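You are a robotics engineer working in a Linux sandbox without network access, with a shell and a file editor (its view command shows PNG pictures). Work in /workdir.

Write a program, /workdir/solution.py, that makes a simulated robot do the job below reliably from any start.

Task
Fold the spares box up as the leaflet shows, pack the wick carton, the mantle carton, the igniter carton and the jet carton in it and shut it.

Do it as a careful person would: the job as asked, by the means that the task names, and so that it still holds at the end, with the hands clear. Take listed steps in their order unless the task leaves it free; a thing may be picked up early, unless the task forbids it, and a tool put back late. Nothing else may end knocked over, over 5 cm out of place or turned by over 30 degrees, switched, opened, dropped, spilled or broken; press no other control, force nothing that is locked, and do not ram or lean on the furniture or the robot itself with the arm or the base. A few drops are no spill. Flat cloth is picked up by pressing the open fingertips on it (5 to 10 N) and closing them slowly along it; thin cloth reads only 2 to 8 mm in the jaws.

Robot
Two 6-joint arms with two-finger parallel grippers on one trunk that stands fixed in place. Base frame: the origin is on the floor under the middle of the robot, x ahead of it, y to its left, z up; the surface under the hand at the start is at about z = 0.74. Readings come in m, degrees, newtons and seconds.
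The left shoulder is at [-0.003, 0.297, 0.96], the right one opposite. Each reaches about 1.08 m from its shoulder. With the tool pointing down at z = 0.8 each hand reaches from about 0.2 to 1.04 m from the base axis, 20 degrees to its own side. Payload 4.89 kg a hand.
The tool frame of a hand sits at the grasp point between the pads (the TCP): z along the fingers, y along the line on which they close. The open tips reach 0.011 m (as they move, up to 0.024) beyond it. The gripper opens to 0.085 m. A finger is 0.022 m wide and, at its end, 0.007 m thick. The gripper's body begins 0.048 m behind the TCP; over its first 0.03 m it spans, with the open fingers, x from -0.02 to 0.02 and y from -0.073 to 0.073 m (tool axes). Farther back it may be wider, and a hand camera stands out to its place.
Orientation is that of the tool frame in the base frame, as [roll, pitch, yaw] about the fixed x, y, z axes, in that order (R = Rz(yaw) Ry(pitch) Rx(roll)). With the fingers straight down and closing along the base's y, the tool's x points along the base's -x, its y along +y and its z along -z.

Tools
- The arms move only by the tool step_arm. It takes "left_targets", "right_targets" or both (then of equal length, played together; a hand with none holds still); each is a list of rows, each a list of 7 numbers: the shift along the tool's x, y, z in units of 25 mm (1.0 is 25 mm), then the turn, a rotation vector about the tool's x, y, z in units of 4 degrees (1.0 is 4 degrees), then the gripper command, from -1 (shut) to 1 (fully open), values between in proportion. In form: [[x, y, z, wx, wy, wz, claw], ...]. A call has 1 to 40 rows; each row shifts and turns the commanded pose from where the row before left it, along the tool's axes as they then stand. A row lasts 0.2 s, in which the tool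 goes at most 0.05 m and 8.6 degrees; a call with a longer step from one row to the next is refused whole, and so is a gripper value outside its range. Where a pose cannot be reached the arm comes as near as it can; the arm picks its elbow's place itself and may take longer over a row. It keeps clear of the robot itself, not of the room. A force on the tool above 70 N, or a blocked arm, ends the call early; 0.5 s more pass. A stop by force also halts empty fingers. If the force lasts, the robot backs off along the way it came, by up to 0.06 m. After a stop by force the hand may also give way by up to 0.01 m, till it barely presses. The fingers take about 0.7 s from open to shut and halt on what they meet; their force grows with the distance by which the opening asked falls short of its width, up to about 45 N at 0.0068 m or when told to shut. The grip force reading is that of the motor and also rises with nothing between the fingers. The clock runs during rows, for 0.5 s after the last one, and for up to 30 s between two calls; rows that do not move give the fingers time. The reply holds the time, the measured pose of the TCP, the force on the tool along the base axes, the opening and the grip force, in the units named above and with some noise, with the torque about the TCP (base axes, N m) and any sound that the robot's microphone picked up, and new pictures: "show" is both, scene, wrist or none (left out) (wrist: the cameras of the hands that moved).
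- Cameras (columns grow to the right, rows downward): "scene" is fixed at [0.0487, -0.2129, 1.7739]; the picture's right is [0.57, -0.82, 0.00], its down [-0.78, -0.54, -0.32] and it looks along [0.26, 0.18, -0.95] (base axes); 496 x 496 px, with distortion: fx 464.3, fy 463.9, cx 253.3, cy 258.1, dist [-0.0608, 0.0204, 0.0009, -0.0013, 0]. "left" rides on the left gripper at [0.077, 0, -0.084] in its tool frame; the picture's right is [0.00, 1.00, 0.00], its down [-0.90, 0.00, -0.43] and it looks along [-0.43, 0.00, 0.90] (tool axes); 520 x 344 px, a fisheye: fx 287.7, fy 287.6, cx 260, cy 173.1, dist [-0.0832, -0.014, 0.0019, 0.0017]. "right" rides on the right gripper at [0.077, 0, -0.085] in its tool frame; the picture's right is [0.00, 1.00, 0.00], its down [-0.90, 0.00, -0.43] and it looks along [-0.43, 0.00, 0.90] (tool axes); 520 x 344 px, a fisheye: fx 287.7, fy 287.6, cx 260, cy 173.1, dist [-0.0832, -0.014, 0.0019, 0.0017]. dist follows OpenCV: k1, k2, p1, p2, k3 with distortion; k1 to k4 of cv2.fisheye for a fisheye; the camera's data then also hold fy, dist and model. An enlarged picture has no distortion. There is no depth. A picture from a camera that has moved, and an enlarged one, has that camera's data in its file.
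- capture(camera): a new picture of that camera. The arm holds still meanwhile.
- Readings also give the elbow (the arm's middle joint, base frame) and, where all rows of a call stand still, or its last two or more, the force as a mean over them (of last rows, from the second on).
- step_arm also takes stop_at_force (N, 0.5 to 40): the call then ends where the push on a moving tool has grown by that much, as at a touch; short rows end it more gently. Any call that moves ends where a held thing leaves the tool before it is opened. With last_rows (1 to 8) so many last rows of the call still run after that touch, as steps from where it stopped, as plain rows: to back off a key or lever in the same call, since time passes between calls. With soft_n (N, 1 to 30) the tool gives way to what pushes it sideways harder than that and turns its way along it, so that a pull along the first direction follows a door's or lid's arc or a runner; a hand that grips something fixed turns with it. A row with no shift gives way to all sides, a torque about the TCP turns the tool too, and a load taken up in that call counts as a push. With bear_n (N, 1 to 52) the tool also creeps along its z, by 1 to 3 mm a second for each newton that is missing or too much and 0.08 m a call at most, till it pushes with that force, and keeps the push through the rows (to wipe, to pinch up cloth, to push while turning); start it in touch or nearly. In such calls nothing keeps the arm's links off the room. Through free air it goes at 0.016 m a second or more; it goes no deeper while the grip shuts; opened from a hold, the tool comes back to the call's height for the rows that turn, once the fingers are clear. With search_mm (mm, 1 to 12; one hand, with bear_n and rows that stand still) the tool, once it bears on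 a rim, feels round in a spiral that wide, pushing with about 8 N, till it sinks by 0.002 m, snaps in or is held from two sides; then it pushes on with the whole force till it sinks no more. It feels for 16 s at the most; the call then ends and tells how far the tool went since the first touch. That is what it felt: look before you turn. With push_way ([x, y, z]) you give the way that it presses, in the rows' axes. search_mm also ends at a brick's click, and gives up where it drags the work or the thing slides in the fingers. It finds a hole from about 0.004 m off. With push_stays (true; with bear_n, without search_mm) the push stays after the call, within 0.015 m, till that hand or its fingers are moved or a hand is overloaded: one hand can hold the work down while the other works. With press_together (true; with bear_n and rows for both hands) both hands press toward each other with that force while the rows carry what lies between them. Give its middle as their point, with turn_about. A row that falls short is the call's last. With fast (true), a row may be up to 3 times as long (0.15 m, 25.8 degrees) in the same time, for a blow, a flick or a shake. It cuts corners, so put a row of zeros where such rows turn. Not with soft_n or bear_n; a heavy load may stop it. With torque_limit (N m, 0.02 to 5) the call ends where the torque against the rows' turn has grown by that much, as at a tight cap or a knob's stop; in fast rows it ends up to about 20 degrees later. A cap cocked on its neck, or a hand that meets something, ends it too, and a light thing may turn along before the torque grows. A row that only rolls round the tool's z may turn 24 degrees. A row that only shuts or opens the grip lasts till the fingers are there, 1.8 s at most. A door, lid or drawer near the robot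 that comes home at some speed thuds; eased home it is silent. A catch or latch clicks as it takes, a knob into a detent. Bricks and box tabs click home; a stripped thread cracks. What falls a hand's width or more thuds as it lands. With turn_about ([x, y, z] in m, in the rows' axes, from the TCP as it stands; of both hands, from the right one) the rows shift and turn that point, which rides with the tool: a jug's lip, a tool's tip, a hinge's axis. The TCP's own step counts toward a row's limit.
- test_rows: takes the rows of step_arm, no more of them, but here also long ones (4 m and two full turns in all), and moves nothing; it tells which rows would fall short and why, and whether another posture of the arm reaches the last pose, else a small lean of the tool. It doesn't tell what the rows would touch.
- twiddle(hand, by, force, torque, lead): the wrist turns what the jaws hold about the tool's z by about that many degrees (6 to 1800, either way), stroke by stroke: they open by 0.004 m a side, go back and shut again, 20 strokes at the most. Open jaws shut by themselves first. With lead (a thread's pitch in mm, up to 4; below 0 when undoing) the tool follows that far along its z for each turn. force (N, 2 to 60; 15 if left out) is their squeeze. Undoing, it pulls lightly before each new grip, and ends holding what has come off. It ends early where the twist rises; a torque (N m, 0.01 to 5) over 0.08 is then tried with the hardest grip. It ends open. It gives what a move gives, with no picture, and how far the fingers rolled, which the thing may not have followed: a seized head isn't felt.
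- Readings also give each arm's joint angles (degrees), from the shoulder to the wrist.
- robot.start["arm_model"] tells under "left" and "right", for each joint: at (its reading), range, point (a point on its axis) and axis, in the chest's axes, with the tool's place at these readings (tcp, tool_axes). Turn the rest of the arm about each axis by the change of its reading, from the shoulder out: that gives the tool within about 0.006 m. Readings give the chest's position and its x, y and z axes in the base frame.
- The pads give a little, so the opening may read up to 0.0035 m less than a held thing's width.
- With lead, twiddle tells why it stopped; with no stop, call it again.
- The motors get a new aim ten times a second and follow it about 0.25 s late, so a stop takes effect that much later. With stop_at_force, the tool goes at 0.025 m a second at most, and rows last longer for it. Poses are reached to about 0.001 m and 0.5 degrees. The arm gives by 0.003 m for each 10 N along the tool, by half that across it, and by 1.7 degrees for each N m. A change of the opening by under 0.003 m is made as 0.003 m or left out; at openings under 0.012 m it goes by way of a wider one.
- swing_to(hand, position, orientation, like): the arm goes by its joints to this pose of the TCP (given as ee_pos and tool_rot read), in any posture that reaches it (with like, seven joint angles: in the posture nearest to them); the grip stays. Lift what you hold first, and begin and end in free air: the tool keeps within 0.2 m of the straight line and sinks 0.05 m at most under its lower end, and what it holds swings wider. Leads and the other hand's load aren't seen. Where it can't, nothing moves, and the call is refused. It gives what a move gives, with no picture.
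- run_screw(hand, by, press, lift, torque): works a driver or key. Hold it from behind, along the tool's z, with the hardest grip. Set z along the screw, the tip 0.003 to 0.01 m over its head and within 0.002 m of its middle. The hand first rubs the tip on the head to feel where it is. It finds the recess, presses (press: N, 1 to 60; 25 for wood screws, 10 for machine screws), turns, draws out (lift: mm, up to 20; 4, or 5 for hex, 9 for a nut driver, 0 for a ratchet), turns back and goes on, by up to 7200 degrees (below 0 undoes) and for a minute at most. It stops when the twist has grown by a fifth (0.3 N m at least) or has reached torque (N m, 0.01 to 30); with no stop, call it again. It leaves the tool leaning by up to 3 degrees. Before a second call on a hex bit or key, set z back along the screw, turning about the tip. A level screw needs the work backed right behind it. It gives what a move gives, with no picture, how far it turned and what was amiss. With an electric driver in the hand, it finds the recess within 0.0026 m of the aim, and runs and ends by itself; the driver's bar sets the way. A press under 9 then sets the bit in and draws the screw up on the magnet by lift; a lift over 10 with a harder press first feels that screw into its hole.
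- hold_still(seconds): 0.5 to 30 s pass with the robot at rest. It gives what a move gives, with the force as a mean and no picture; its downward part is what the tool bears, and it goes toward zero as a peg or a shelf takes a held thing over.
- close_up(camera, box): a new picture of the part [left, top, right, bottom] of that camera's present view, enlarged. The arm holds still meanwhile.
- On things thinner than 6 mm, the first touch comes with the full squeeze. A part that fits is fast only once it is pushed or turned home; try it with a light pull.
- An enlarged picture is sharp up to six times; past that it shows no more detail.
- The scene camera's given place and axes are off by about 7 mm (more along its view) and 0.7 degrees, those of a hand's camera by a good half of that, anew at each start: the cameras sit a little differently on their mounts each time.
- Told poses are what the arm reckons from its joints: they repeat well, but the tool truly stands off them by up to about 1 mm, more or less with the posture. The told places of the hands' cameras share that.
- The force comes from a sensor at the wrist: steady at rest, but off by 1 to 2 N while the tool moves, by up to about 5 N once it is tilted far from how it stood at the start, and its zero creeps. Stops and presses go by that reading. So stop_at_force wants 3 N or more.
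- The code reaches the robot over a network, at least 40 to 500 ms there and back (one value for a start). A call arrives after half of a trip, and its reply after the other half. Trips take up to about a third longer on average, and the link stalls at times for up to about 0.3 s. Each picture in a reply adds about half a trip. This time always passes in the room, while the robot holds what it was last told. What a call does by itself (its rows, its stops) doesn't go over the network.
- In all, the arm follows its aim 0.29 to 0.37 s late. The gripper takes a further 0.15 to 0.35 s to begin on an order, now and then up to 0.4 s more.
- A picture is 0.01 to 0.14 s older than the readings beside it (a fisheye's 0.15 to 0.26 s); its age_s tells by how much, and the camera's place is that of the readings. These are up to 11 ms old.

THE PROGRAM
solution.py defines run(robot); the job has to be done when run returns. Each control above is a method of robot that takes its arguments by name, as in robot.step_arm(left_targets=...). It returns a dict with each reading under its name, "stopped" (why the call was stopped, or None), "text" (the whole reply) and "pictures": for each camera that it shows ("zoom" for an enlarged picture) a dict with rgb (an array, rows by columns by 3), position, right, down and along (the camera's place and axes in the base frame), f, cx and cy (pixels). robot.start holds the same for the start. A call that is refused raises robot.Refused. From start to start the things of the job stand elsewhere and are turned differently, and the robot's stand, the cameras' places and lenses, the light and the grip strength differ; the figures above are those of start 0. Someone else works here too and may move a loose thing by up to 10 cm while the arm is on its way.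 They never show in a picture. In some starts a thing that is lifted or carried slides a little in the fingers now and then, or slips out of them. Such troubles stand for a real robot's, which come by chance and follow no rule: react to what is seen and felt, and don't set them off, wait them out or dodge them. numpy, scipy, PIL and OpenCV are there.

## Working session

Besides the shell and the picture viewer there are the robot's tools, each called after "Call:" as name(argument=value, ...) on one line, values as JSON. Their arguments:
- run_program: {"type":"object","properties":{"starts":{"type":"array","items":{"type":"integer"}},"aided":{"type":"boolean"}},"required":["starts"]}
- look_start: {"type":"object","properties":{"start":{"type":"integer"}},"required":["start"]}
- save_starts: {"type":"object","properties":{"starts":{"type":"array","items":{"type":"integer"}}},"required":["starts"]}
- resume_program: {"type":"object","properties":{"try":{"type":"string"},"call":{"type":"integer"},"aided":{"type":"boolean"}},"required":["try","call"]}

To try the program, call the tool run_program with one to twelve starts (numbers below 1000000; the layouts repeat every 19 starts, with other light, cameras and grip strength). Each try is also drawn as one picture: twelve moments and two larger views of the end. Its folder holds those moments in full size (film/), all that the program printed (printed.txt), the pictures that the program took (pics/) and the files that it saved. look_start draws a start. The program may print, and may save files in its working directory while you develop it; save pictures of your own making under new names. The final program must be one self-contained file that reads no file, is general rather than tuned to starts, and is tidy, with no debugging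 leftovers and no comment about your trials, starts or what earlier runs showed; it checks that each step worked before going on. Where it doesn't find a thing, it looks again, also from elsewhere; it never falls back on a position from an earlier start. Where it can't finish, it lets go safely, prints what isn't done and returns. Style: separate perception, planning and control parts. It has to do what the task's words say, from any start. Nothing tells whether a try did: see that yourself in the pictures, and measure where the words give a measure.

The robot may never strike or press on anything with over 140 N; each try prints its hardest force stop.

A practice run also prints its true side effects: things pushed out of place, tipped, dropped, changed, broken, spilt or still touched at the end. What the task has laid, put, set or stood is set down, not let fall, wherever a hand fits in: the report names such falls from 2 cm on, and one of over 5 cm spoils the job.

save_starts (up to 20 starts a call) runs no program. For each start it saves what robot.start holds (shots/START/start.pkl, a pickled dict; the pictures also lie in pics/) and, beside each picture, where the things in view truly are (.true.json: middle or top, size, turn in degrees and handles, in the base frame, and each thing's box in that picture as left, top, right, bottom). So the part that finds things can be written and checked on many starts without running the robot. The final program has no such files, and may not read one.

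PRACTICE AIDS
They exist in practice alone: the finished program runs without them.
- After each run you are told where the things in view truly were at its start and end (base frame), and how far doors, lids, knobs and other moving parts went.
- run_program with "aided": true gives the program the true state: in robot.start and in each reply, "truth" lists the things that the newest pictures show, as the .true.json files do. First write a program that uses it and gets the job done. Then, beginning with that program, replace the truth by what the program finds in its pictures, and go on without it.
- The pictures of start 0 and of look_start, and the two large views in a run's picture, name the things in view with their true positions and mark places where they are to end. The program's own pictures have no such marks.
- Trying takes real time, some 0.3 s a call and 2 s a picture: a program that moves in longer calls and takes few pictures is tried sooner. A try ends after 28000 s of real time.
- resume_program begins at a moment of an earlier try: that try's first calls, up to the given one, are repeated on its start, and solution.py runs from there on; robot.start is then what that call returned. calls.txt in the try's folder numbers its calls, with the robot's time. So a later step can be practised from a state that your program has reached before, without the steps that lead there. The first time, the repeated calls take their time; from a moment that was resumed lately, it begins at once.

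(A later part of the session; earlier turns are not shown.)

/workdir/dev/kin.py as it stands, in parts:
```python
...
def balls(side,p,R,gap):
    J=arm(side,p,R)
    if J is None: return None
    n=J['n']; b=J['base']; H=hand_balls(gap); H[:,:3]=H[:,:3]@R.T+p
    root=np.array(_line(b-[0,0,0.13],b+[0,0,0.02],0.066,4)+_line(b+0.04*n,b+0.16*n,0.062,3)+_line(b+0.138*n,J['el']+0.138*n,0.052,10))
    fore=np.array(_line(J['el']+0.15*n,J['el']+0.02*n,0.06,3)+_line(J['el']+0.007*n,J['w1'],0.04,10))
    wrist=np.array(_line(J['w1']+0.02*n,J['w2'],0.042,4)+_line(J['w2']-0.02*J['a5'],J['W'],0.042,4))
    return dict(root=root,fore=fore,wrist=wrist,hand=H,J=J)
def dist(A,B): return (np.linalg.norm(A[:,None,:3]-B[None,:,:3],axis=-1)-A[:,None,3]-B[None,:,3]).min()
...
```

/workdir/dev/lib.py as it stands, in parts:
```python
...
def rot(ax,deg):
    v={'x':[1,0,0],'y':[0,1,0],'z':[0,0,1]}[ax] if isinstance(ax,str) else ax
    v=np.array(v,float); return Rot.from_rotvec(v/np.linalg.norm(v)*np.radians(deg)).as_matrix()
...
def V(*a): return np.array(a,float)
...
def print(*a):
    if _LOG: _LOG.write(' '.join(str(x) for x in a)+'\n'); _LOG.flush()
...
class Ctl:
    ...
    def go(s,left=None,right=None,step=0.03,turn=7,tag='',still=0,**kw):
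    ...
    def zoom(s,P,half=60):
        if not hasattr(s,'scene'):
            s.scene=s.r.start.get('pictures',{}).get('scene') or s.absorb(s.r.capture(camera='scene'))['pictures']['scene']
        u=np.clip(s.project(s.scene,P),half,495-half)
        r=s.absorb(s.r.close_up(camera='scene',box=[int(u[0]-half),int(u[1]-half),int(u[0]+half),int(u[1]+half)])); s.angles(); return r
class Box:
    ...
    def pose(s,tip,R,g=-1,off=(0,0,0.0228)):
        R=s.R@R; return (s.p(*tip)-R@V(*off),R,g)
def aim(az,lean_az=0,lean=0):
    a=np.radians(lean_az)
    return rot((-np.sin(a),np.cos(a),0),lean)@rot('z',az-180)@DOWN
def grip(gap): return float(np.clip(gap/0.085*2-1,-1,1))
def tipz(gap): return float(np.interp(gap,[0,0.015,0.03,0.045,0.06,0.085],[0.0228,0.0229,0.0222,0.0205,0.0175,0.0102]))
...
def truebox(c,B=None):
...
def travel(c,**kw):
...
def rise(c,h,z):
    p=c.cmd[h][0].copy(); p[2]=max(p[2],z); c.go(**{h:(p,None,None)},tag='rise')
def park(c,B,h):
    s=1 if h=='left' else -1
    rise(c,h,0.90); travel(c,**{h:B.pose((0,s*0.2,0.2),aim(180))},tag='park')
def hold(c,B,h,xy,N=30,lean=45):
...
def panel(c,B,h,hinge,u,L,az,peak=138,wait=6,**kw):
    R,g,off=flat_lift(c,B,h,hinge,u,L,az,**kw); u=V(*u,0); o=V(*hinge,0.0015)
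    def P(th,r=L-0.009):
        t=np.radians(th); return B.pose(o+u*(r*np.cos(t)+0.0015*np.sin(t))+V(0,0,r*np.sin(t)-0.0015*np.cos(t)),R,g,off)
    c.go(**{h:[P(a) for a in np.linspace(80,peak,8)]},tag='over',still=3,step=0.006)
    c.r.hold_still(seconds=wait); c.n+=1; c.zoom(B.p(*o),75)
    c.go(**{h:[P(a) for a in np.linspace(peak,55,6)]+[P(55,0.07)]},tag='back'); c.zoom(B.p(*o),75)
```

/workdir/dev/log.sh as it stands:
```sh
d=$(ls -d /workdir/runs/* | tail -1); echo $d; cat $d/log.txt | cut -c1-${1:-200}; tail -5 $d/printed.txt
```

Call:
resume_program(try="026_start1", call=180, aided=true)

```text
start 1: the program crashed; ended at 413 s after 2 calls; force stops 0; side effects: spares box lid is still touched; picture: runs/027_start1/film.png
truly, at the start (base frame, m): spares box middle [0.446, 0.158, 0.741], turned 5.0 degrees; wick carton middle [0.553, -0.18, 0.759], turned -86.0 degrees; spares box inside top [0.446, 0.16, 0.743], turned 5.0 degrees; mantle carton middle [0.486, -0.184, 0.759], turned -86.0 degrees; igniter carton middle [0.414, -0.189, 0.759], turned -86.0 degrees; jet carton middle [0.346, -0.194, 0.759], turned -86.0 degrees; spares box right back ear middle [0.548, 0.283, 0.741], turned to 0.0 degrees (shut 90.0, open 0.0); spares box right side middle [0.558, 0.167, 0.741], turned to 0.0 degrees (shut 90.0, open 0.0); spares box back wall middle [0.437, 0.275, 0.741], turned to -0.0 degrees (shut 90.0, open 0.0); spares box right lid wing middle [0.53, 0.397, 0.741], turned to 0.0 degrees (shut 90.0, open 0.0); spares box right front ear middle [0.567, 0.049, 0.741], turned to 0.0 degrees (shut 90.0, open 0.0); spares box lid middle [0.428, 0.386, 0.741], turned to 0.0 degrees (shut 90.0, open 0.0); spares box front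 wall middle [0.455, 0.041, 0.741], turned to -0.0 degrees (shut 90.0, open 0.0); spares box wall top middle [0.457, 0.018, 0.741], turned to 0.0 degrees (shut 90.0, open 0.0); spares box left back ear middle [0.326, 0.265, 0.741], turned to 0.0 degrees (shut 90.0, open 0.0); spares box left side middle [0.335, 0.149, 0.741], turned to 0.0 degrees (shut 90.0, open 0.0)
truly, at the end (base frame, m): spares box middle [0.445, 0.16, 0.742], turned 4.0 degrees; wick carton middle [0.553, -0.18, 0.759], turned -86.0 degrees; spares box inside top [0.445, 0.161, 0.743], turned 4.0 degrees; mantle carton middle [0.486, -0.184, 0.759], turned -86.0 degrees; igniter carton middle [0.414, -0.189, 0.759], turned -86.0 degrees; jet carton middle [0.346, -0.194, 0.759], turned -86.0 degrees; spares box lid middle [0.428, 0.388, 0.741], turned to 0.1 degrees (shut 90.0, open 0.0); spares box back wall middle [0.437, 0.276, 0.741], turned to -0.1 degrees (shut 90.0, open 0.0); spares box right lid wing middle [0.516, 0.397, 0.757], turned to 87.1 degrees (shut 90.0, open 0.0); spares box left lid wing middle [0.326, 0.383, 0.742], turned to 0.1 degrees (shut 90.0, open 0.0); spares box left back ear middle [0.37, 0.25, 0.762], turned to 84.2 degrees (shut 90.0, open 0.0); spares box right back ear middle [0.507, 0.26, 0.762], turned to 84.3 degrees (shut 90.0, open 0.0); spares box lid flap middle [0.42, 0.495, 0.741], turned to 0.1 degrees (shut 90.0, open 0.0); spares box left side middle [0.354, 0.153, 0.762], turned to 90.2 degrees (shut 90.0, open 0.0); spares box right side middle [0.537, 0.167, 0.762], turned to 90.0 degrees (shut 90.0, open 0.0); spares box inner wall middle [0.452, 0.07, 0.762], turned to 86.6 degrees (shut 90.0, open 0.0)
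truly, parts that move: spares box right back ear turns from 90 (shut) to 0 (open) degrees: 0 at the start, 0 to 84.3 on the way, 84.3 at the end; spares box right side turns from 90 (shut) to 0 (open) degrees: 0 at the start, 0 to 90 on the way, 90 at the end; spares box back wall turns from 90 (shut) to 0 (open) degrees: -0 at the start, -0.1 to -0 on the way, -0.1 at the end; spares box right lid wing turns from 90 (shut) to 0 (open) degrees: 0 at the start, 0 to 147.2 on the way, 87.1 at the end; spares box right front ear turns from 90 (shut) to 0 (open) degrees: 0 at the start, 0 to 89.5 on the way, 89.5 at the end; spares box lid turns from 90 (shut) to 0 (open) degrees: 0 at the start, 0 to 0.1 on the way, 0.1 at the end; spares box front wall turns from 90 (shut) to 0 (open) degrees: -0 at the start, -0 to 89.3 on the way, 89.3 at the end; spares box wall top turns from 90 (shut) to 0 (open) degrees: 0 at the start, 0 to 92.4 on the way, 92.4 at the end
Traceback (most recent call last):
  File "solution.py", line 6, in run
    panel(c,B,h,(-0.0865,0.25),(-1,0),0.0335,360,peak=150,N=14,hA=0.005,gap=0.03,sB=1); B=truebox(c,B)
    ~~~~~^^^^^^^^^^^^^^^^^^^^^^^^^^^^^^^^^^^^^^^^^^^^^^^^^^^^^^^^^^^^^^^^^^^^^^^^^^^^^
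  File "/workdir/dev/lib.py", line 205, in panel
    R,g,off=flat_lift(c,B,h,hinge,u,L,az,**kw); u=V(*u,0); o=V(*hinge,0.0015)
            ~~~~~~~~~^^^^^^^^^^^^^^^^^^^^^^^^^
  File "/workdir/dev/lib.py", line 150, in flat_lift
    c.go(**{h:[P(-1,L+0.008,0.01,-ld,0),P(-1,L+0.006,0.002,-ld,0)]},still=3,tag='low'); F0=c.F(h); a=L-0.005
    ~~~~^^^^^^^^^^^^^^^^^^^^^^^^^^^^^^^^^^^^^^^^^^^^^^^^^^^^^^^^^^^^^^^^^^^^^^^^^^^^^^
  File "/workdir/dev/lib.py", line 51, in go
    if cl<0: raise RuntimeError(f'collision {tag} {i} {cl}')
             ^^^^^^^^^^^^^^^^^^^^^^^^^^^^^^^^^^^^^^^^^^^^^^^
RuntimeError: collision low 0 -0.01737771127827053
```

```bash
cd /workdir; bash dev/log.sh 190 | grep -v -E '^(\[(above|low|rise|park|ear above|hold.*|down|back|relax|)\]|left|right|chest|   box)' | sed -E 's/(RS|LS|LF|RF|RB|LB|FW|WT|IW)=[0-9]+ //g'
```

```text
/workdir/runs/027_start1
    ~~~~^^^^^^^^^^^^^^^^^^^^^^^^^^^^^^^^^^^^^^^^^^^^^^^^^^^^^^^^^^^^^^^^^^^^^^^^^^^^^^
  File "/workdir/dev/lib.py", line 51, in go
    if cl<0: raise RuntimeError(f'collision {tag} {i} {cl}')
             ^^^^^^^^^^^^^^^^^^^^^^^^^^^^^^^^^^^^^^^^^^^^^^^
RuntimeError: collision low 0 -0.01737771127827053
```

```bash
cd /workdir; cat > dev/chk.py <<'E'
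import sys; sys.path.insert(0,'/workdir/dev')
import kin,numpy as np
from lib import aim,V,Box,rot
def report(L,R,gl=0.03,gr=0):
    a=kin.balls('left',*L[:2],gl); b=kin.balls('right',*R[:2],gr)
    if a is None or b is None: return 'unreach'
    K=('root','fore','wrist','hand'); o={}
    for i in K:
        for j in K: o['L'+i+'-R'+j]=kin.dist(a[i],b[j])
    for n,x in(('L',a),('R',b)):
        for i,j in(('hand','root'),('wrist','root'),('hand','fore')): o[n+i+'-'+j]=kin.dist(x[i],x[j])
    return [(k,round(v*1000)) for k,v in sorted(o.items(),key=lambda t:t[1])[:3]],[(round(x['J']['q3']),round(x['J']['q6']),round(x['J']['sin5'],2)) for x in(a,b)]
if __name__=='__main__':
    B=Box(0.4452,0.1597,4.3)
    H=B.pose((0,0.2,0.003),aim(90,270,45),-1,(-0.011,0,0.0228))
    for y in(0.25,0.28):
        for az in(180,360): print(y,az,report(B.pose((-0.139,y,0),aim(az)),H))
E
python3 dev/chk.py
```

```text
0.25 180 ([('Lwrist-root', -18), ('Lhand-root', 60), ('Rhand-fore', 65)], [(167, -26, np.float64(1.0)), (81, -142, np.float64(0.85))])
0.25 360 ([('Lwrist-root', -18), ('Lhand-Rhand', 51), ('Rhand-fore', 65)], [(167, 154, np.float64(1.0)), (81, -142, np.float64(0.85))])
0.28 180 ([('Lwrist-root', -22), ('Lhand-root', 56), ('Rhand-fore', 65)], [(168, -34, np.float64(1.0)), (81, -142, np.float64(0.85))])
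0.28 360 ([('Lwrist-root', -22), ('Rhand-fore', 65), ('Lhand-Rhand', 75)], [(168, 146, np.float64(1.0)), (81, -142, np.float64(0.85))])
```

```bash
cd /workdir
cat > solution.py <<'E'
import sys; sys.path.insert(0,'/workdir/dev')
from lib import *
def run(robot):
    c=Ctl(robot); B=Box(0.4452,0.1597,4.3); h='left'
    park(c,B,'right'); off=(0,0,tipz(0.085))
    travel(c,left=B.pose((0,0.2,0.12),aim(180),1,off)); c.go(left=B.pose((0,0.2,0.006),aim(180),1,off),still=2)
    c.go(left=B.pose((0,0.2,0.0),aim(180),1,off),still=2,step=0.003,tag='press')
    for B2 in(Box(0.475,0.1597,4.3),Box(0.49,0.15,-5)):
        c.go(left=B2.pose((0,0.2,0.0),aim(180),1,off),still=2,step=0.005,turn=1.5,tag='drag'); B=truebox(c,B2)
    rise(c,h,0.9); travel(c,left=B.pose((0,0.42,0.15),aim(180)))
    hold(c,B,'right',(0,0.18),N=40,lean=45); B=truebox(c,B)
    panel(c,B,h,(-0.0865,0.23),(-1,0),0.0335,180,peak=150,N=14,hA=0.005,gap=0.03,sB=-1); B=truebox(c,B)
    rise(c,h,0.88)
    travel(c,left=B.pose((0.05,0.42,0.15),aim(180)))
    panel(c,B,h,(0,0.3198),(0,1),0.032,90,peak=160,N=14,hA=0.005,gap=0.03); B=truebox(c,B)
    rise(c,h,0.88); park(c,B,'right')
    hold(c,B,'right',(0,-0.03),N=30,lean=45); B=truebox(c,B)
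E
```

```text
(no output)
```

Call:
resume_program(try="026_start1", call=180, aided=true)

```text
start 1: the program ran to its end; ended at 549 s after 59 calls; force stops 0; side effects: spares box is still touched; picture: runs/028_start1/film.png
truly, at the start (base frame, m): spares box middle [0.446, 0.158, 0.741], turned 5.0 degrees; wick carton middle [0.553, -0.18, 0.759], turned -86.0 degrees; spares box inside top [0.446, 0.16, 0.743], turned 5.0 degrees; mantle carton middle [0.486, -0.184, 0.759], turned -86.0 degrees; igniter carton middle [0.414, -0.189, 0.759], turned -86.0 degrees; jet carton middle [0.346, -0.194, 0.759], turned -86.0 degrees; spares box right back ear middle [0.548, 0.283, 0.741], turned to 0.0 degrees (shut 90.0, open 0.0); spares box right side middle [0.558, 0.167, 0.741], turned to 0.0 degrees (shut 90.0, open 0.0); spares box back wall middle [0.437, 0.275, 0.741], turned to -0.0 degrees (shut 90.0, open 0.0); spares box right lid wing middle [0.53, 0.397, 0.741], turned to 0.0 degrees (shut 90.0, open 0.0); spares box right front ear middle [0.567, 0.049, 0.741], turned to 0.0 degrees (shut 90.0, open 0.0); spares box lid middle [0.428, 0.386, 0.741], turned to 0.0 degrees (shut 90.0, open 0.0); spares box front wall middle [0.455, 0.041, 0.741], turned to -0.0 degrees (shut 90.0, open 0.0); spares box wall top middle [0.457, 0.018, 0.741], turned to 0.0 degrees (shut 90.0, open 0.0); spares box left back ear middle [0.326, 0.265, 0.741], turned to 0.0 degrees (shut 90.0, open 0.0); spares box left side middle [0.335, 0.149, 0.741], turned to 0.0 degrees (shut 90.0, open 0.0)
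truly, at the end (base frame, m): spares box middle [0.487, 0.152, 0.741], turned -3.0 degrees; wick carton middle [0.553, -0.18, 0.759], turned -86.0 degrees; spares box inside top [0.487, 0.153, 0.743], turned -3.0 degrees; igniter carton middle [0.414, -0.189, 0.759], turned -86.0 degrees; jet carton middle [0.346, -0.194, 0.759], turned -86.0 degrees; spares box inner wall middle [0.482, 0.062, 0.762], turned to 86.6 degrees (shut 90.0, open 0.0); spares box wall top middle [0.482, 0.058, 0.782], turned to 92.4 degrees (shut 90.0, open 0.0); spares box front wall middle [0.482, 0.055, 0.762], turned to 89.3 degrees (shut 90.0, open 0.0); spares box left front ear middle [0.416, 0.062, 0.762], turned to 89.5 degrees (shut 90.0, open 0.0); spares box right side middle [0.579, 0.147, 0.762], turned to 89.9 degrees (shut 90.0, open 0.0); spares box left side middle [0.396, 0.156, 0.762], turned to 90.2 degrees (shut 90.0, open 0.0); spares box lid flap middle [0.504, 0.47, 0.757], turned to 94.5 degrees (shut 90.0, open 0.0); spares box right back ear middle [0.561, 0.243, 0.762], turned to 84.3 degrees (shut 90.0, open 0.0); spares box left back ear middle [0.424, 0.251, 0.762], turned to 84.2 degrees (shut 90.0, open 0.0); spares box back wall middle [0.493, 0.269, 0.741], turned to 0.0 degrees (shut 90.0, open 0.0); spares box lid middle [0.499, 0.38, 0.741], turned to -0.0 degrees (shut 90.0, open 0.0)
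truly, parts that move: spares box right back ear turns from 90 (shut) to 0 (open) degrees: 0 at the start, 0 to 84.3 on the way, 84.3 at the end; spares box right side turns from 90 (shut) to 0 (open) degrees: 0 at the start, 0 to 90 on the way, 89.9 at the end; spares box back wall turns from 90 (shut) to 0 (open) degrees: -0 at the start, -0.1 to -0 on the way, 0 at the end; spares box right lid wing turns from 90 (shut) to 0 (open) degrees: 0 at the start, 0 to 87.1 on the way, 87.1 at the end; spares box right front ear turns from 90 (shut) to 0 (open) degrees: 0 at the start, 0 to 0 on the way, 0 at the end; spares box lid turns from 90 (shut) to 0 (open) degrees: 0 at the start, 0 to 0.1 on the way, -0 at the end; spares box front wall turns from 90 (shut) to 0 (open) degrees: -0 at the start, -0 to 89.3 on the way, 89.3 at the end; spares box wall top turns from 90 (shut) to 0 (open) degrees: 0 at the start, 0 to 92.4 on the way, 92.4 at the end
```

```bash
cd /workdir; bash dev/log.sh 190 | grep -v -E '^(\[(above|low|rise|park|ear above|hold.*|down|back|relax|)\]|left|right|chest)' | sed -E 's/(RS|LS|LF|RF|RB|LB|FW|WT|IW)=[0-9]+ //g'
```

```text
/workdir/runs/028_start1
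[press] #5 l: e=(0.2,-0.2,3.2) a=0.2 F=(-2.8,-0.9,10.0) g=86   
[drag] #6 l: e=(-0.2,-0.5,3.1) a=0.2 F=(-3.9,-1.2,9.5) g=86   
     RW=87 [([0.468, 0.159, 0.742], 4.0, 0)]
   box [0.4679 0.1591] 3.62 4
[drag] #9 l: e=(-0.7,0.2,2.7) a=0.4 F=(-3.7,0.5,8.4) g=86   
     RW=87 [([0.488, 0.154, 0.742], -3.0, 0)]
   box [0.4884 0.1536] -2.74 4
     RW=87 [([0.489, 0.154, 0.742], -3.0, 0)]
   box [0.4886 0.1537] -2.75 4
[in-5.0] #24 l: e=(-3.3,0.8,-0.8) a=0.8 F=(-10.2,0.4,2.6) g=30 | rF=(1.3,2.0,38.8)   
[in-6.9] #25 l: e=(-5.0,0.8,-0.8) a=1.0 F=(-13.8,1.6,3.6) g=30 | rF=(1.3,1.8,38.5)   
[A up] #26 l: e=(-5.0,0.5,-1.0) a=1.2 F=(-14.6,1.2,3.4) g=30 | rF=(1.7,2.2,38.5)   
[swap] #27 l: e=(-6.0,0.4,-1.3) a=1.3 F=(-15.2,0.8,3.3) g=30 | rF=(1.8,2.4,38.7)   
[arc] #28 l: e=(-4.0,0.1,0.2) a=1.0 F=(-14.3,-0.6,6.5) g=30 | rF=(2.6,2.2,38.6)   
[over] #29 l: e=(-0.7,0.4,0.8) a=0.4 F=(-3.5,-1.6,5.4) g=30 | rF=(2.4,1.9,39.1)   
     LW=150 RW=87 [([0.489, 0.154, 0.742], -3.0, 0)]
     LW=89 RW=87 [([0.489, 0.154, 0.742], -3.0, 0)]
     LW=89 RW=87 [([0.489, 0.154, 0.742], -3.0, 0)]
   box [0.4887 0.1539] -3.14 4
[in-5.0] #40 l: e=(0.6,4.4,1.3) a=0.8 F=(0.4,13.5,2.9) g=30 | rF=(2.1,1.1,39.7)   
[A up] #41 l: e=(0.6,4.5,1.0) a=0.8 F=(0.3,14.7,0.4) g=30 | rF=(2.0,0.8,39.7)   
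[swap] #42 l: e=(0.5,5.2,1.3) a=1.1 F=(-0.6,15.7,2.1) g=30 | rF=(1.8,0.5,39.7)   
[arc] #43 l: e=(1.3,3.3,2.9) a=0.6 F=(1.8,10.1,5.5) g=30 | rF=(1.6,-0.1,39.7)   
[over] #44 l: e=(0.4,-0.1,1.5) a=0.2 F=(-0.2,0.9,4.7) g=30 | rF=(1.8,0.0,39.6)   
     FL=159 LW=89 RW=87 [([0.488, 0.153, 0.742], -3.0, 0)]
     FL=94 LW=89 RW=87 [([0.488, 0.153, 0.742], -3.0, 0)]
     FL=94 LW=89 RW=87 [([0.488, 0.153, 0.742], -3.0, 0)]
   box [0.4884 0.1532] -3.19 4
     FL=94 [([0.487, 0.152, 0.741], -3.0, 0)]
   box [0.4872 0.1516] -2.89 5
```

```bash
cd /workdir
cat > solution.py <<'E'
import sys; sys.path.insert(0,'/workdir/dev')
from lib import *
def run(robot):
    c=Ctl(robot); B=Box(0.4872,0.1516,-2.9); h='left'
    Z=lambda:c.zoom(B.p(0,0.05,0.05),80)
    H=V(0,0.0965,0.0015)
    def G(a,g):
        return B.pose(H+rot('x',a)@V(0,0.2225,0.012),rot('x',a*0.6)@aim(180),g)
    travel(c,left=B.pose((0,0.319,0.1),aim(180),grip(0.03))); c.go(left=G(0,grip(0.03)),still=1); c.go(left=G(0,-1),still=4,tag='pinch')
    for a in(10,20,30,42): c.go(left=[G(a-5,-1),G(a,-1)],still=2,tag=f'lift{a}'); Z()
    c.go(left=[G(a,-1) for a in(35,28,22)],still=2); c.go(left=G(22,grip(0.04)),still=3); rise(c,h,0.92); Z()
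    R=aim(90,90,25); g=grip(0.04); off=(-0.011,0,tipz(0.04))
    def E(a,l,d=0.0):
        p=H+rot('x',a)@(V(0,0.0406,0)+rot('x',l)@V(0,0.165,-0.0015-d)); return B.pose(p,R,g,off)
    travel(c,left=B.pose((0,0.36,0.16),R,g,off)); c.go(left=B.pose((0,0.34,0.05),R,g,off))
    def Ed(a): return B.pose(H+rot('x',a)@V(0,0.225,0)+V(0,-0.008,-0.018),R,g,off)
    c.go(left=[Ed(a) for a in range(20,61,5)],still=2,tag='edge'); Z()
    R=aim(90)
    c.go(left=[E(a,0) for a in(80,90)],still=2,tag='up'); Z()
    for l in(10,20,30): c.go(left=[E(90,l-5),E(90,l)],still=2,tag=f'lid{l}'); Z()
    p=c.cmd['right'][0]; c.go(right=[(p+V(0,0,0.01),None,None),(p+B.R@V(0,-0.04,0.07),None,None),(p+B.R@V(0,-0.16,0.07),None,None)],step=0.01); Z()
    for l in(45,60,70,76,80,84,88,91): c.go(left=[E(90,l-3),E(90,l)],still=2,tag=f'lid{l}',step=0.015); Z()
    c.go(left=E(90,93),still=4,tag='press'); Z()
    c.go(left=[E(90,l) for l in(88,84,80,75,70)],still=2,step=0.005); Z()
E
tail -1 runs/028_start1/calls.txt
```

```text
239 548.2 s close_up
```

Call:
resume_program(try="028_start1", call=239, aided=true)

```text
start 1: the program ran to its end; ended at 628 s after 50 calls; force stops 0; side effects: none; picture: runs/029_start1/film.png
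truly, at the start (base frame, m): spares box middle [0.446, 0.158, 0.741], turned 5.0 degrees; wick carton middle [0.553, -0.18, 0.759], turned -86.0 degrees; spares box inside top [0.446, 0.16, 0.743], turned 5.0 degrees; mantle carton middle [0.486, -0.184, 0.759], turned -86.0 degrees; igniter carton middle [0.414, -0.189, 0.759], turned -86.0 degrees; jet carton middle [0.346, -0.194, 0.759], turned -86.0 degrees; spares box right back ear middle [0.548, 0.283, 0.741], turned to 0.0 degrees (shut 90.0, open 0.0); spares box right side middle [0.558, 0.167, 0.741], turned to 0.0 degrees (shut 90.0, open 0.0); spares box back wall middle [0.437, 0.275, 0.741], turned to -0.0 degrees (shut 90.0, open 0.0); spares box right lid wing middle [0.53, 0.397, 0.741], turned to 0.0 degrees (shut 90.0, open 0.0); spares box right front ear middle [0.567, 0.049, 0.741], turned to 0.0 degrees (shut 90.0, open 0.0); spares box lid middle [0.428, 0.386, 0.741], turned to 0.0 degrees (shut 90.0, open 0.0); spares box front wall middle [0.455, 0.041, 0.741], turned to -0.0 degrees (shut 90.0, open 0.0); spares box wall top middle [0.457, 0.018, 0.741], turned to 0.0 degrees (shut 90.0, open 0.0); spares box left back ear middle [0.326, 0.265, 0.741], turned to 0.0 degrees (shut 90.0, open 0.0); spares box left side middle [0.335, 0.149, 0.741], turned to 0.0 degrees (shut 90.0, open 0.0)
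truly, at the end (base frame, m): spares box middle [0.486, 0.151, 0.741], turned -3.0 degrees; wick carton middle [0.553, -0.18, 0.759], turned -86.0 degrees; spares box inside top [0.486, 0.152, 0.743], turned -3.0 degrees; mantle carton middle [0.486, -0.184, 0.759], turned -86.0 degrees; igniter carton middle [0.414, -0.189, 0.759], turned -86.0 degrees; jet carton middle [0.346, -0.194, 0.759], turned -86.0 degrees; spares box wall top middle [0.481, 0.057, 0.782], turned to 92.3 degrees (shut 90.0, open 0.0); spares box inner wall middle [0.481, 0.061, 0.762], turned to 86.6 degrees (shut 90.0, open 0.0); spares box front wall middle [0.481, 0.054, 0.762], turned to 89.3 degrees (shut 90.0, open 0.0); spares box left front ear middle [0.415, 0.061, 0.762], turned to 89.5 degrees (shut 90.0, open 0.0); spares box right side middle [0.578, 0.145, 0.762], turned to 89.9 degrees (shut 90.0, open 0.0); spares box left side middle [0.395, 0.156, 0.762], turned to 90.2 degrees (shut 90.0, open 0.0); spares board middle [0.448, -0.187, 0.745], turned -86.0 degrees; spares box right back ear middle [0.56, 0.242, 0.762], turned to 84.3 degrees (shut 90.0, open 0.0); spares box left back ear middle [0.423, 0.25, 0.762], turned to 84.2 degrees (shut 90.0, open 0.0); spares box back wall middle [0.493, 0.267, 0.743], turned to 3.5 degrees (shut 90.0, open 0.0)
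truly, parts that move: spares box right back ear turns from 90 (shut) to 0 (open) degrees: 0 at the start, 0 to 84.3 on the way, 84.3 at the end; spares box right side turns from 90 (shut) to 0 (open) degrees: 0 at the start, 0 to 90 on the way, 89.9 at the end; spares box back wall turns from 90 (shut) to 0 (open) degrees: -0 at the start, -0.1 to 3.5 on the way, 3.5 at the end; spares box right lid wing turns from 90 (shut) to 0 (open) degrees: 0 at the start, 0 to 87.1 on the way, 87 at the end; spares box right front ear turns from 90 (shut) to 0 (open) degrees: 0 at the start, 0 to 0 on the way, 0 at the end; spares box lid turns from 90 (shut) to 0 (open) degrees: 0 at the start, 0 to 26.9 on the way, 8.2 at the end; spares box front wall turns from 90 (shut) to 0 (open) degrees: -0 at the start, -0 to 89.3 on the way, 89.3 at the end; spares box wall top turns from 90 (shut) to 0 (open) degrees: 0 at the start, 0 to 92.4 on the way, 92.3 at the end
```

```bash
cd /workdir; bash dev/log.sh 190 | grep -v -E '^(\[(above|low|rise|park|ear above|hold.*|down|back|relax|)\]|left|right|chest)' | sed -E 's/(RS|LS|LF|RF|FW|WT|IW)=[0-9]+ //g'
```

```text
/workdir/runs/029_start1
[pinch] #3 l: e=(0.1,1.0,0.2) a=0.1 F=(0.1,2.6,0.6) g=3 | rF=(0.2,-0.4,30.1)   
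[lift10] #4 l: e=(0.3,1.5,0.2) a=0.2 F=(-1.0,5.2,0.4) g=3 | rF=(0.5,-0.4,30.2)   
     RB=84 LID=6 FL=86 LW=89 RW=87 [([0.487, 0.152, 0.741], -3.0, 0)]
[lift20] #7 l: e=(0.3,2.0,-0.1) a=0.1 F=(-0.8,4.3,0.8) g=3 | rF=(0.7,-0.4,30.3)   
     RB=84 LID=12 FL=80 LW=89 RW=87 [([0.487, 0.152, 0.741], -3.0, 0)]
[lift30] #9 l: e=(0.3,1.6,0.2) a=0.2 F=(0.5,3.9,1.3) g=3 | rF=(0.2,-1.1,30.3)   
     RB=84 LID=20 FL=75 LW=89 RW=87 [([0.487, 0.152, 0.741], -3.0, 0)]
[lift42] #11 l: e=(0.0,1.5,0.1) a=0.3 F=(-2.1,3.3,1.0) g=3 | rF=(0.1,-0.8,30.6)   
     RB=84 LID=27 FL=68 LW=89 RW=87 [([0.487, 0.152, 0.741], -3.0, 0)]
     RB=84 LB=84 BW=2 LID=7 FL=80 [([0.487, 0.152, 0.741], -3.0, 0)]
[edge] #19 l: e=(-0.4,0.4,-0.3) a=0.1 F=(-0.1,-1.5,0.7) g=40 | rF=(0.5,-0.7,30.4)   
     RB=84 LB=84 BW=4 LID=8 FL=95 [([0.487, 0.152, 0.741], -3.0, 0)]
[up] #21 l: e=(-0.5,0.5,-0.7) a=0.2 F=(0.1,0.4,0.6) g=40 | rF=(0.5,-0.7,30.5)   
     RB=84 LB=84 BW=4 LID=8 LW=89 [([0.487, 0.152, 0.741], -3.0, 0)]
[lid10] #23 l: e=(-0.3,0.2,-0.5) a=0.2 F=(-0.3,-0.1,0.3) g=40 | rF=(0.5,-0.4,30.3)   
     RB=84 LB=84 BW=4 LID=8 LW=89 [([0.487, 0.152, 0.741], -3.0, 0)]
[lid20] #25 l: e=(-1.3,0.4,-0.7) a=0.2 F=(0.3,-0.4,0.4) g=40 | rF=(0.6,-0.5,30.4)   
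     RB=84 LB=84 BW=4 LID=8 LW=89 [([0.487, 0.152, 0.741], -3.0, 0)]
[lid30] #27 l: e=(-0.8,-0.2,-0.4) a=0.2 F=(0.0,0.0,0.3) g=40 | rF=(0.4,-0.2,30.3)   
     RB=84 LB=84 BW=4 LID=8 LW=89 [([0.487, 0.152, 0.741], -3.0, 0)]
     RB=84 LB=84 BW=4 [([0.486, 0.151, 0.741], -3.0, 0)]
[lid45] #31 l: e=(-0.2,0.2,-0.9) a=0.2 F=(0.2,-0.6,0.5) g=40   
     RB=84 LB=84 BW=4 [([0.486, 0.151, 0.741], -3.0, 0)]
[lid60] #33 l: e=(-0.7,0.7,-0.3) a=0.2 F=(0.0,-0.6,0.8) g=40   
     RB=84 LB=84 BW=4 [([0.486, 0.151, 0.741], -3.0, 0)]
[lid70] #35 l: e=(-0.2,-0.3,-0.9) a=0.2 F=(-0.4,-0.5,0.6) g=40   
     RB=84 LB=84 BW=4 [([0.486, 0.151, 0.741], -3.0, 0)]
[lid76] #37 l: e=(-0.4,0.4,-1.1) a=0.2 F=(0.1,-0.7,0.6) g=40   
     RB=84 LB=84 BW=4 [([0.486, 0.151, 0.741], -3.0, 0)]
[lid80] #39 l: e=(-0.8,0.4,-1.0) a=0.2 F=(0.2,-0.3,0.3) g=40   
     RB=84 LB=84 BW=4 [([0.486, 0.151, 0.741], -3.0, 0)]
[lid84] #41 l: e=(-0.8,0.1,-1.3) a=0.2 F=(-0.1,-0.5,0.3) g=40   
     RB=84 LB=84 BW=4 [([0.486, 0.151, 0.741], -3.0, 0)]
[lid88] #43 l: e=(-1.1,0.1,-0.8) a=0.2 F=(0.5,-0.7,0.6) g=40   
     RB=84 LB=84 BW=4 [([0.486, 0.151, 0.741], -3.0, 0)]
[lid91] #45 l: e=(-0.3,0.0,-1.0) a=0.2 F=(0.3,-0.8,0.3) g=40   
     RB=84 LB=84 BW=4 [([0.486, 0.151, 0.741], -3.0, 0)]
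[press] #47 l: e=(-0.6,-0.2,-0.9) a=0.2 F=(0.1,-0.6,0.6) g=40   
     RB=84 LB=84 BW=4 [([0.486, 0.151, 0.741], -3.0, 0)]
     RB=84 LB=84 BW=4 [([0.486, 0.151, 0.741], -3.0, 0)]
```

```bash
cd /workdir
cat > solution.py <<'E'
import sys; sys.path.insert(0,'/workdir/dev')
from lib import *
def run(robot):
    c=Ctl(robot); B=Box(0.4872,0.1516,-2.9); h='left'
    Z=lambda:c.zoom(B.p(0,0.05,0.05),80)
    H=V(0,0.0965,0.0015)
    park(c,B,'right'); travel(c,right=B.pose((0,-0.2,0.15),aim(270),grip(0.04)))
    hold(c,B,'left',(0,0.17),N=30,lean=45); Z()
    R=aim(270); g=grip(0.04); off=(-0.011,0,tipz(0.04))
    def S(a,d): return B.pose(H+rot('x',-a)@V(0,-0.1947+d,0.012),R,g,off)
    c.go(right=[B.pose((0,-0.115,0.1),R,g,off),S(0,-0.01)],still=2); c.go(right=S(0,0.004),step=0.004,still=2,tag='touch')
    for a in(10,20,35,50,70,90): c.go(right=[S(x,0.004) for x in np.linspace(a-(10 if a<30 else 15),a,4)[1:]],step=0.008,still=2,tag=f'swing{a}'); Z()
    c.r.hold_still(seconds=4); c.n+=1
    c.go(right=[S(a,0.004) for a in range(85,45,-5)]+[S(48,-0.03)],step=0.008,still=2,tag='release'); Z()
    travel(c,right=B.pose((0,-0.25,0.2),aim(270),-1))
    RL=aim(270,90,45)
    c.go(left=[B.pose(H+rot('x',a)@V(0,0.0735,0.0015),rot('x',a*0.8)@RL,-1,(-0.011,0,0.0228)) for a in range(0,56,5)],step=0.005,turn=2.5,still=2,tag='letup'); Z()
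    c.go(left=(c.cmd['left'][0]+V(0,0,0.15),None,None),tag='up'); Z()
    travel(c,left=B.pose((0,0.36,0.25),aim(180))); travel(c,left=B.pose((0,0.36,0.25),aim(90))); B=truebox(c,B)
E
```

```text
(no output)
```

Call:
resume_program(try="028_start1", call=239, aided=true)

```text
start 1: the program ran to its end; ended at 638 s after 35 calls; force stops 0; side effects: none; picture: runs/030_start1/film.png
truly, at the start (base frame, m): spares box middle [0.446, 0.158, 0.741], turned 5.0 degrees; wick carton middle [0.553, -0.18, 0.759], turned -86.0 degrees; spares box inside top [0.446, 0.16, 0.743], turned 5.0 degrees; mantle carton middle [0.486, -0.184, 0.759], turned -86.0 degrees; igniter carton middle [0.414, -0.189, 0.759], turned -86.0 degrees; jet carton middle [0.346, -0.194, 0.759], turned -86.0 degrees; spares box right back ear middle [0.548, 0.283, 0.741], turned to 0.0 degrees (shut 90.0, open 0.0); spares box right side middle [0.558, 0.167, 0.741], turned to 0.0 degrees (shut 90.0, open 0.0); spares box back wall middle [0.437, 0.275, 0.741], turned to -0.0 degrees (shut 90.0, open 0.0); spares box right lid wing middle [0.53, 0.397, 0.741], turned to 0.0 degrees (shut 90.0, open 0.0); spares box right front ear middle [0.567, 0.049, 0.741], turned to 0.0 degrees (shut 90.0, open 0.0); spares box lid middle [0.428, 0.386, 0.741], turned to 0.0 degrees (shut 90.0, open 0.0); spares box front wall middle [0.455, 0.041, 0.741], turned to -0.0 degrees (shut 90.0, open 0.0); spares box wall top middle [0.457, 0.018, 0.741], turned to 0.0 degrees (shut 90.0, open 0.0); spares box left back ear middle [0.326, 0.265, 0.741], turned to 0.0 degrees (shut 90.0, open 0.0); spares box left side middle [0.335, 0.149, 0.741], turned to 0.0 degrees (shut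 90.0, open 0.0)
truly, at the end (base frame, m): spares box middle [0.488, 0.17, 0.798], turned -3.0 degrees; wick carton middle [0.553, -0.18, 0.759], turned -86.0 degrees; spares box inside top [0.488, 0.173, 0.799], turned -3.0 degrees; mantle carton middle [0.486, -0.184, 0.759], turned -86.0 degrees; igniter carton middle [0.414, -0.189, 0.759], turned -86.0 degrees; jet carton middle [0.346, -0.194, 0.759], turned -86.0 degrees; spares box front wall middle [0.484, 0.104, 0.872], turned to 89.3 degrees (shut 90.0, open 0.0); spares box inner wall middle [0.485, 0.11, 0.868], turned to 86.8 degrees (shut 90.0, open 0.0); spares box wall top middle [0.485, 0.118, 0.886], turned to 92.2 degrees (shut 90.0, open 0.0); spares board middle [0.448, -0.187, 0.745], turned -86.0 degrees; spares box lid flap middle [0.504, 0.47, 0.757], turned to 94.5 degrees (shut 90.0, open 0.0); spares box left lid wing middle [0.412, 0.388, 0.757], turned to 88.9 degrees (shut 90.0, open 0.0); spares box right lid wing middle [0.587, 0.378, 0.757], turned to 87.0 degrees (shut 90.0, open 0.0); spares box lid middle [0.499, 0.38, 0.742], turned to -0.7 degrees (shut 90.0, open 0.0); spares box leaflet middle [0.748, -0.039, 0.873], turned -87.0 degrees; spares box right side middle [0.58, 0.177, 0.815], turned to 89.9 degrees (shut 90.0, open 0.0)
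truly, parts that move: spares box right back ear turns from 90 (shut) to 0 (open) degrees: 0 at the start, 0 to 89.7 on the way, 84.9 at the end; spares box right side turns from 90 (shut) to 0 (open) degrees: 0 at the start, 0 to 89.9 on the way, 89.9 at the end; spares box back wall turns from 90 (shut) to 0 (open) degrees: -0 at the start, -0.1 to 90.3 on the way, 36.6 at the end; spares box right lid wing turns from 90 (shut) to 0 (open) degrees: 0 at the start, 0 to 87 on the way, 87 at the end; spares box right front ear turns from 90 (shut) to 0 (open) degrees: 0 at the start, 0 to 0 on the way, 0 at the end; spares box lid turns from 90 (shut) to 0 (open) degrees: 0 at the start, -0.7 to 3 on the way, -0.7 at the end; spares box front wall turns from 90 (shut) to 0 (open) degrees: -0 at the start, -0 to 90.6 on the way, 89.3 at the end; spares box wall top turns from 90 (shut) to 0 (open) degrees: 0 at the start, 0 to 92.4 on the way, 92.2 at the end
```

```bash
cd /workdir; bash dev/log.sh 190 | grep -v -E '^(\[(above|low|rise|park|ear above|hold.*|down|back|relax|)\]|left|right|chest)' | sed -E 's/(RS|LS|LF|RF|FW|WT|IW)=[0-9]+ //g'
```

```text
/workdir/runs/030_start1
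     RB=84 LB=84 FL=94 LW=89 RW=87 [([0.487, 0.151, 0.741], -3.0, 0)]
[touch] #12 r: e=(0.1,-4.1,-0.2) a=0.7 F=(-0.7,-10.0,1.8) g=40 | lF=(-1.7,-2.8,28.1)   
[swing10] #13 r: e=(0.3,-4.2,-0.6) a=0.8 F=(0.2,-10.4,1.7) g=40 | lF=(-1.7,-1.9,28.2)   
     RB=84 LB=84 BW=7 LID=2 FL=94 LW=89 RW=87 [([0.487, 0.153, 0.759], -3.0, 9)]
[swing20] #15 r: e=(0.4,-4.3,0.8) a=0.9 F=(-1.2,-13.0,4.2) g=40 | lF=(-1.5,-1.6,27.7)   
     RB=84 LB=84 BW=16 LID=3 FL=94 LW=89 RW=87 [([0.487, 0.157, 0.775], -3.0, 19)]
[swing35] #17 r: e=(0.6,-3.0,2.4) a=0.6 F=(-1.2,-10.7,6.3) g=40 | lF=(-1.5,-1.9,28.0)   
     RB=85 LB=85 BW=35 FL=94 LW=89 RW=87 [([0.488, 0.169, 0.797], -3.0, 35)]
[swing50] #19 r: e=(0.7,-1.2,3.8) a=0.4 F=(-1.0,-7.1,7.1) g=40 | lF=(-1.3,-1.9,27.7)   
     RB=86 LB=87 BW=50 FL=94 LW=89 RW=87 [([0.489, 0.187, 0.816], -3.0, 51)]
[swing70] #21 r: e=(0.6,-0.4,3.8) a=0.5 F=(1.0,-3.3,6.5) g=40 | lF=(-1.5,-1.9,28.1)   
     RB=88 LB=88 BW=70 FL=94 LW=89 RW=87 [([0.49, 0.216, 0.833], -3.0, 71)]
[swing90] #23 r: e=(0.5,0.2,3.7) a=0.5 F=(0.3,-0.6,7.4) g=40 | lF=(-1.5,-2.2,28.1)   
     RB=90 LB=90 BW=90 LW=89 RW=87 [([0.492, 0.249, 0.838], -3.0, 90)]
[release] #26 r: e=(-0.3,-0.6,0.3) a=0.4 F=(-0.6,0.3,-0.1) g=40 | lF=(-1.5,-2.3,28.1)   
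     RB=85 LB=85 BW=37 FL=94 LW=89 RW=87 [([0.488, 0.171, 0.799], -3.0, 37)]
[letup] #29 l: e=(0.7,0.2,0.1) a=0.4 F=(0.4,-0.5,0.2) g=0   
     RB=85 LB=85 BW=37 LID=-1 LW=89 RW=87 [([0.488, 0.17, 0.798], -3.0, 36)]
[up] #31 l: e=(0.1,0.4,0.6) a=0.4 F=(-0.1,-0.6,-0.2) g=0   
     RB=85 LB=85 BW=37 LID=-1 [([0.488, 0.17, 0.798], -3.0, 36)]
     LID=-1 FL=94 LW=89 RW=87 [([0.488, 0.17, 0.798], -3.0, 36)]
   box [0.4901 0.1776] -6.05 3
```

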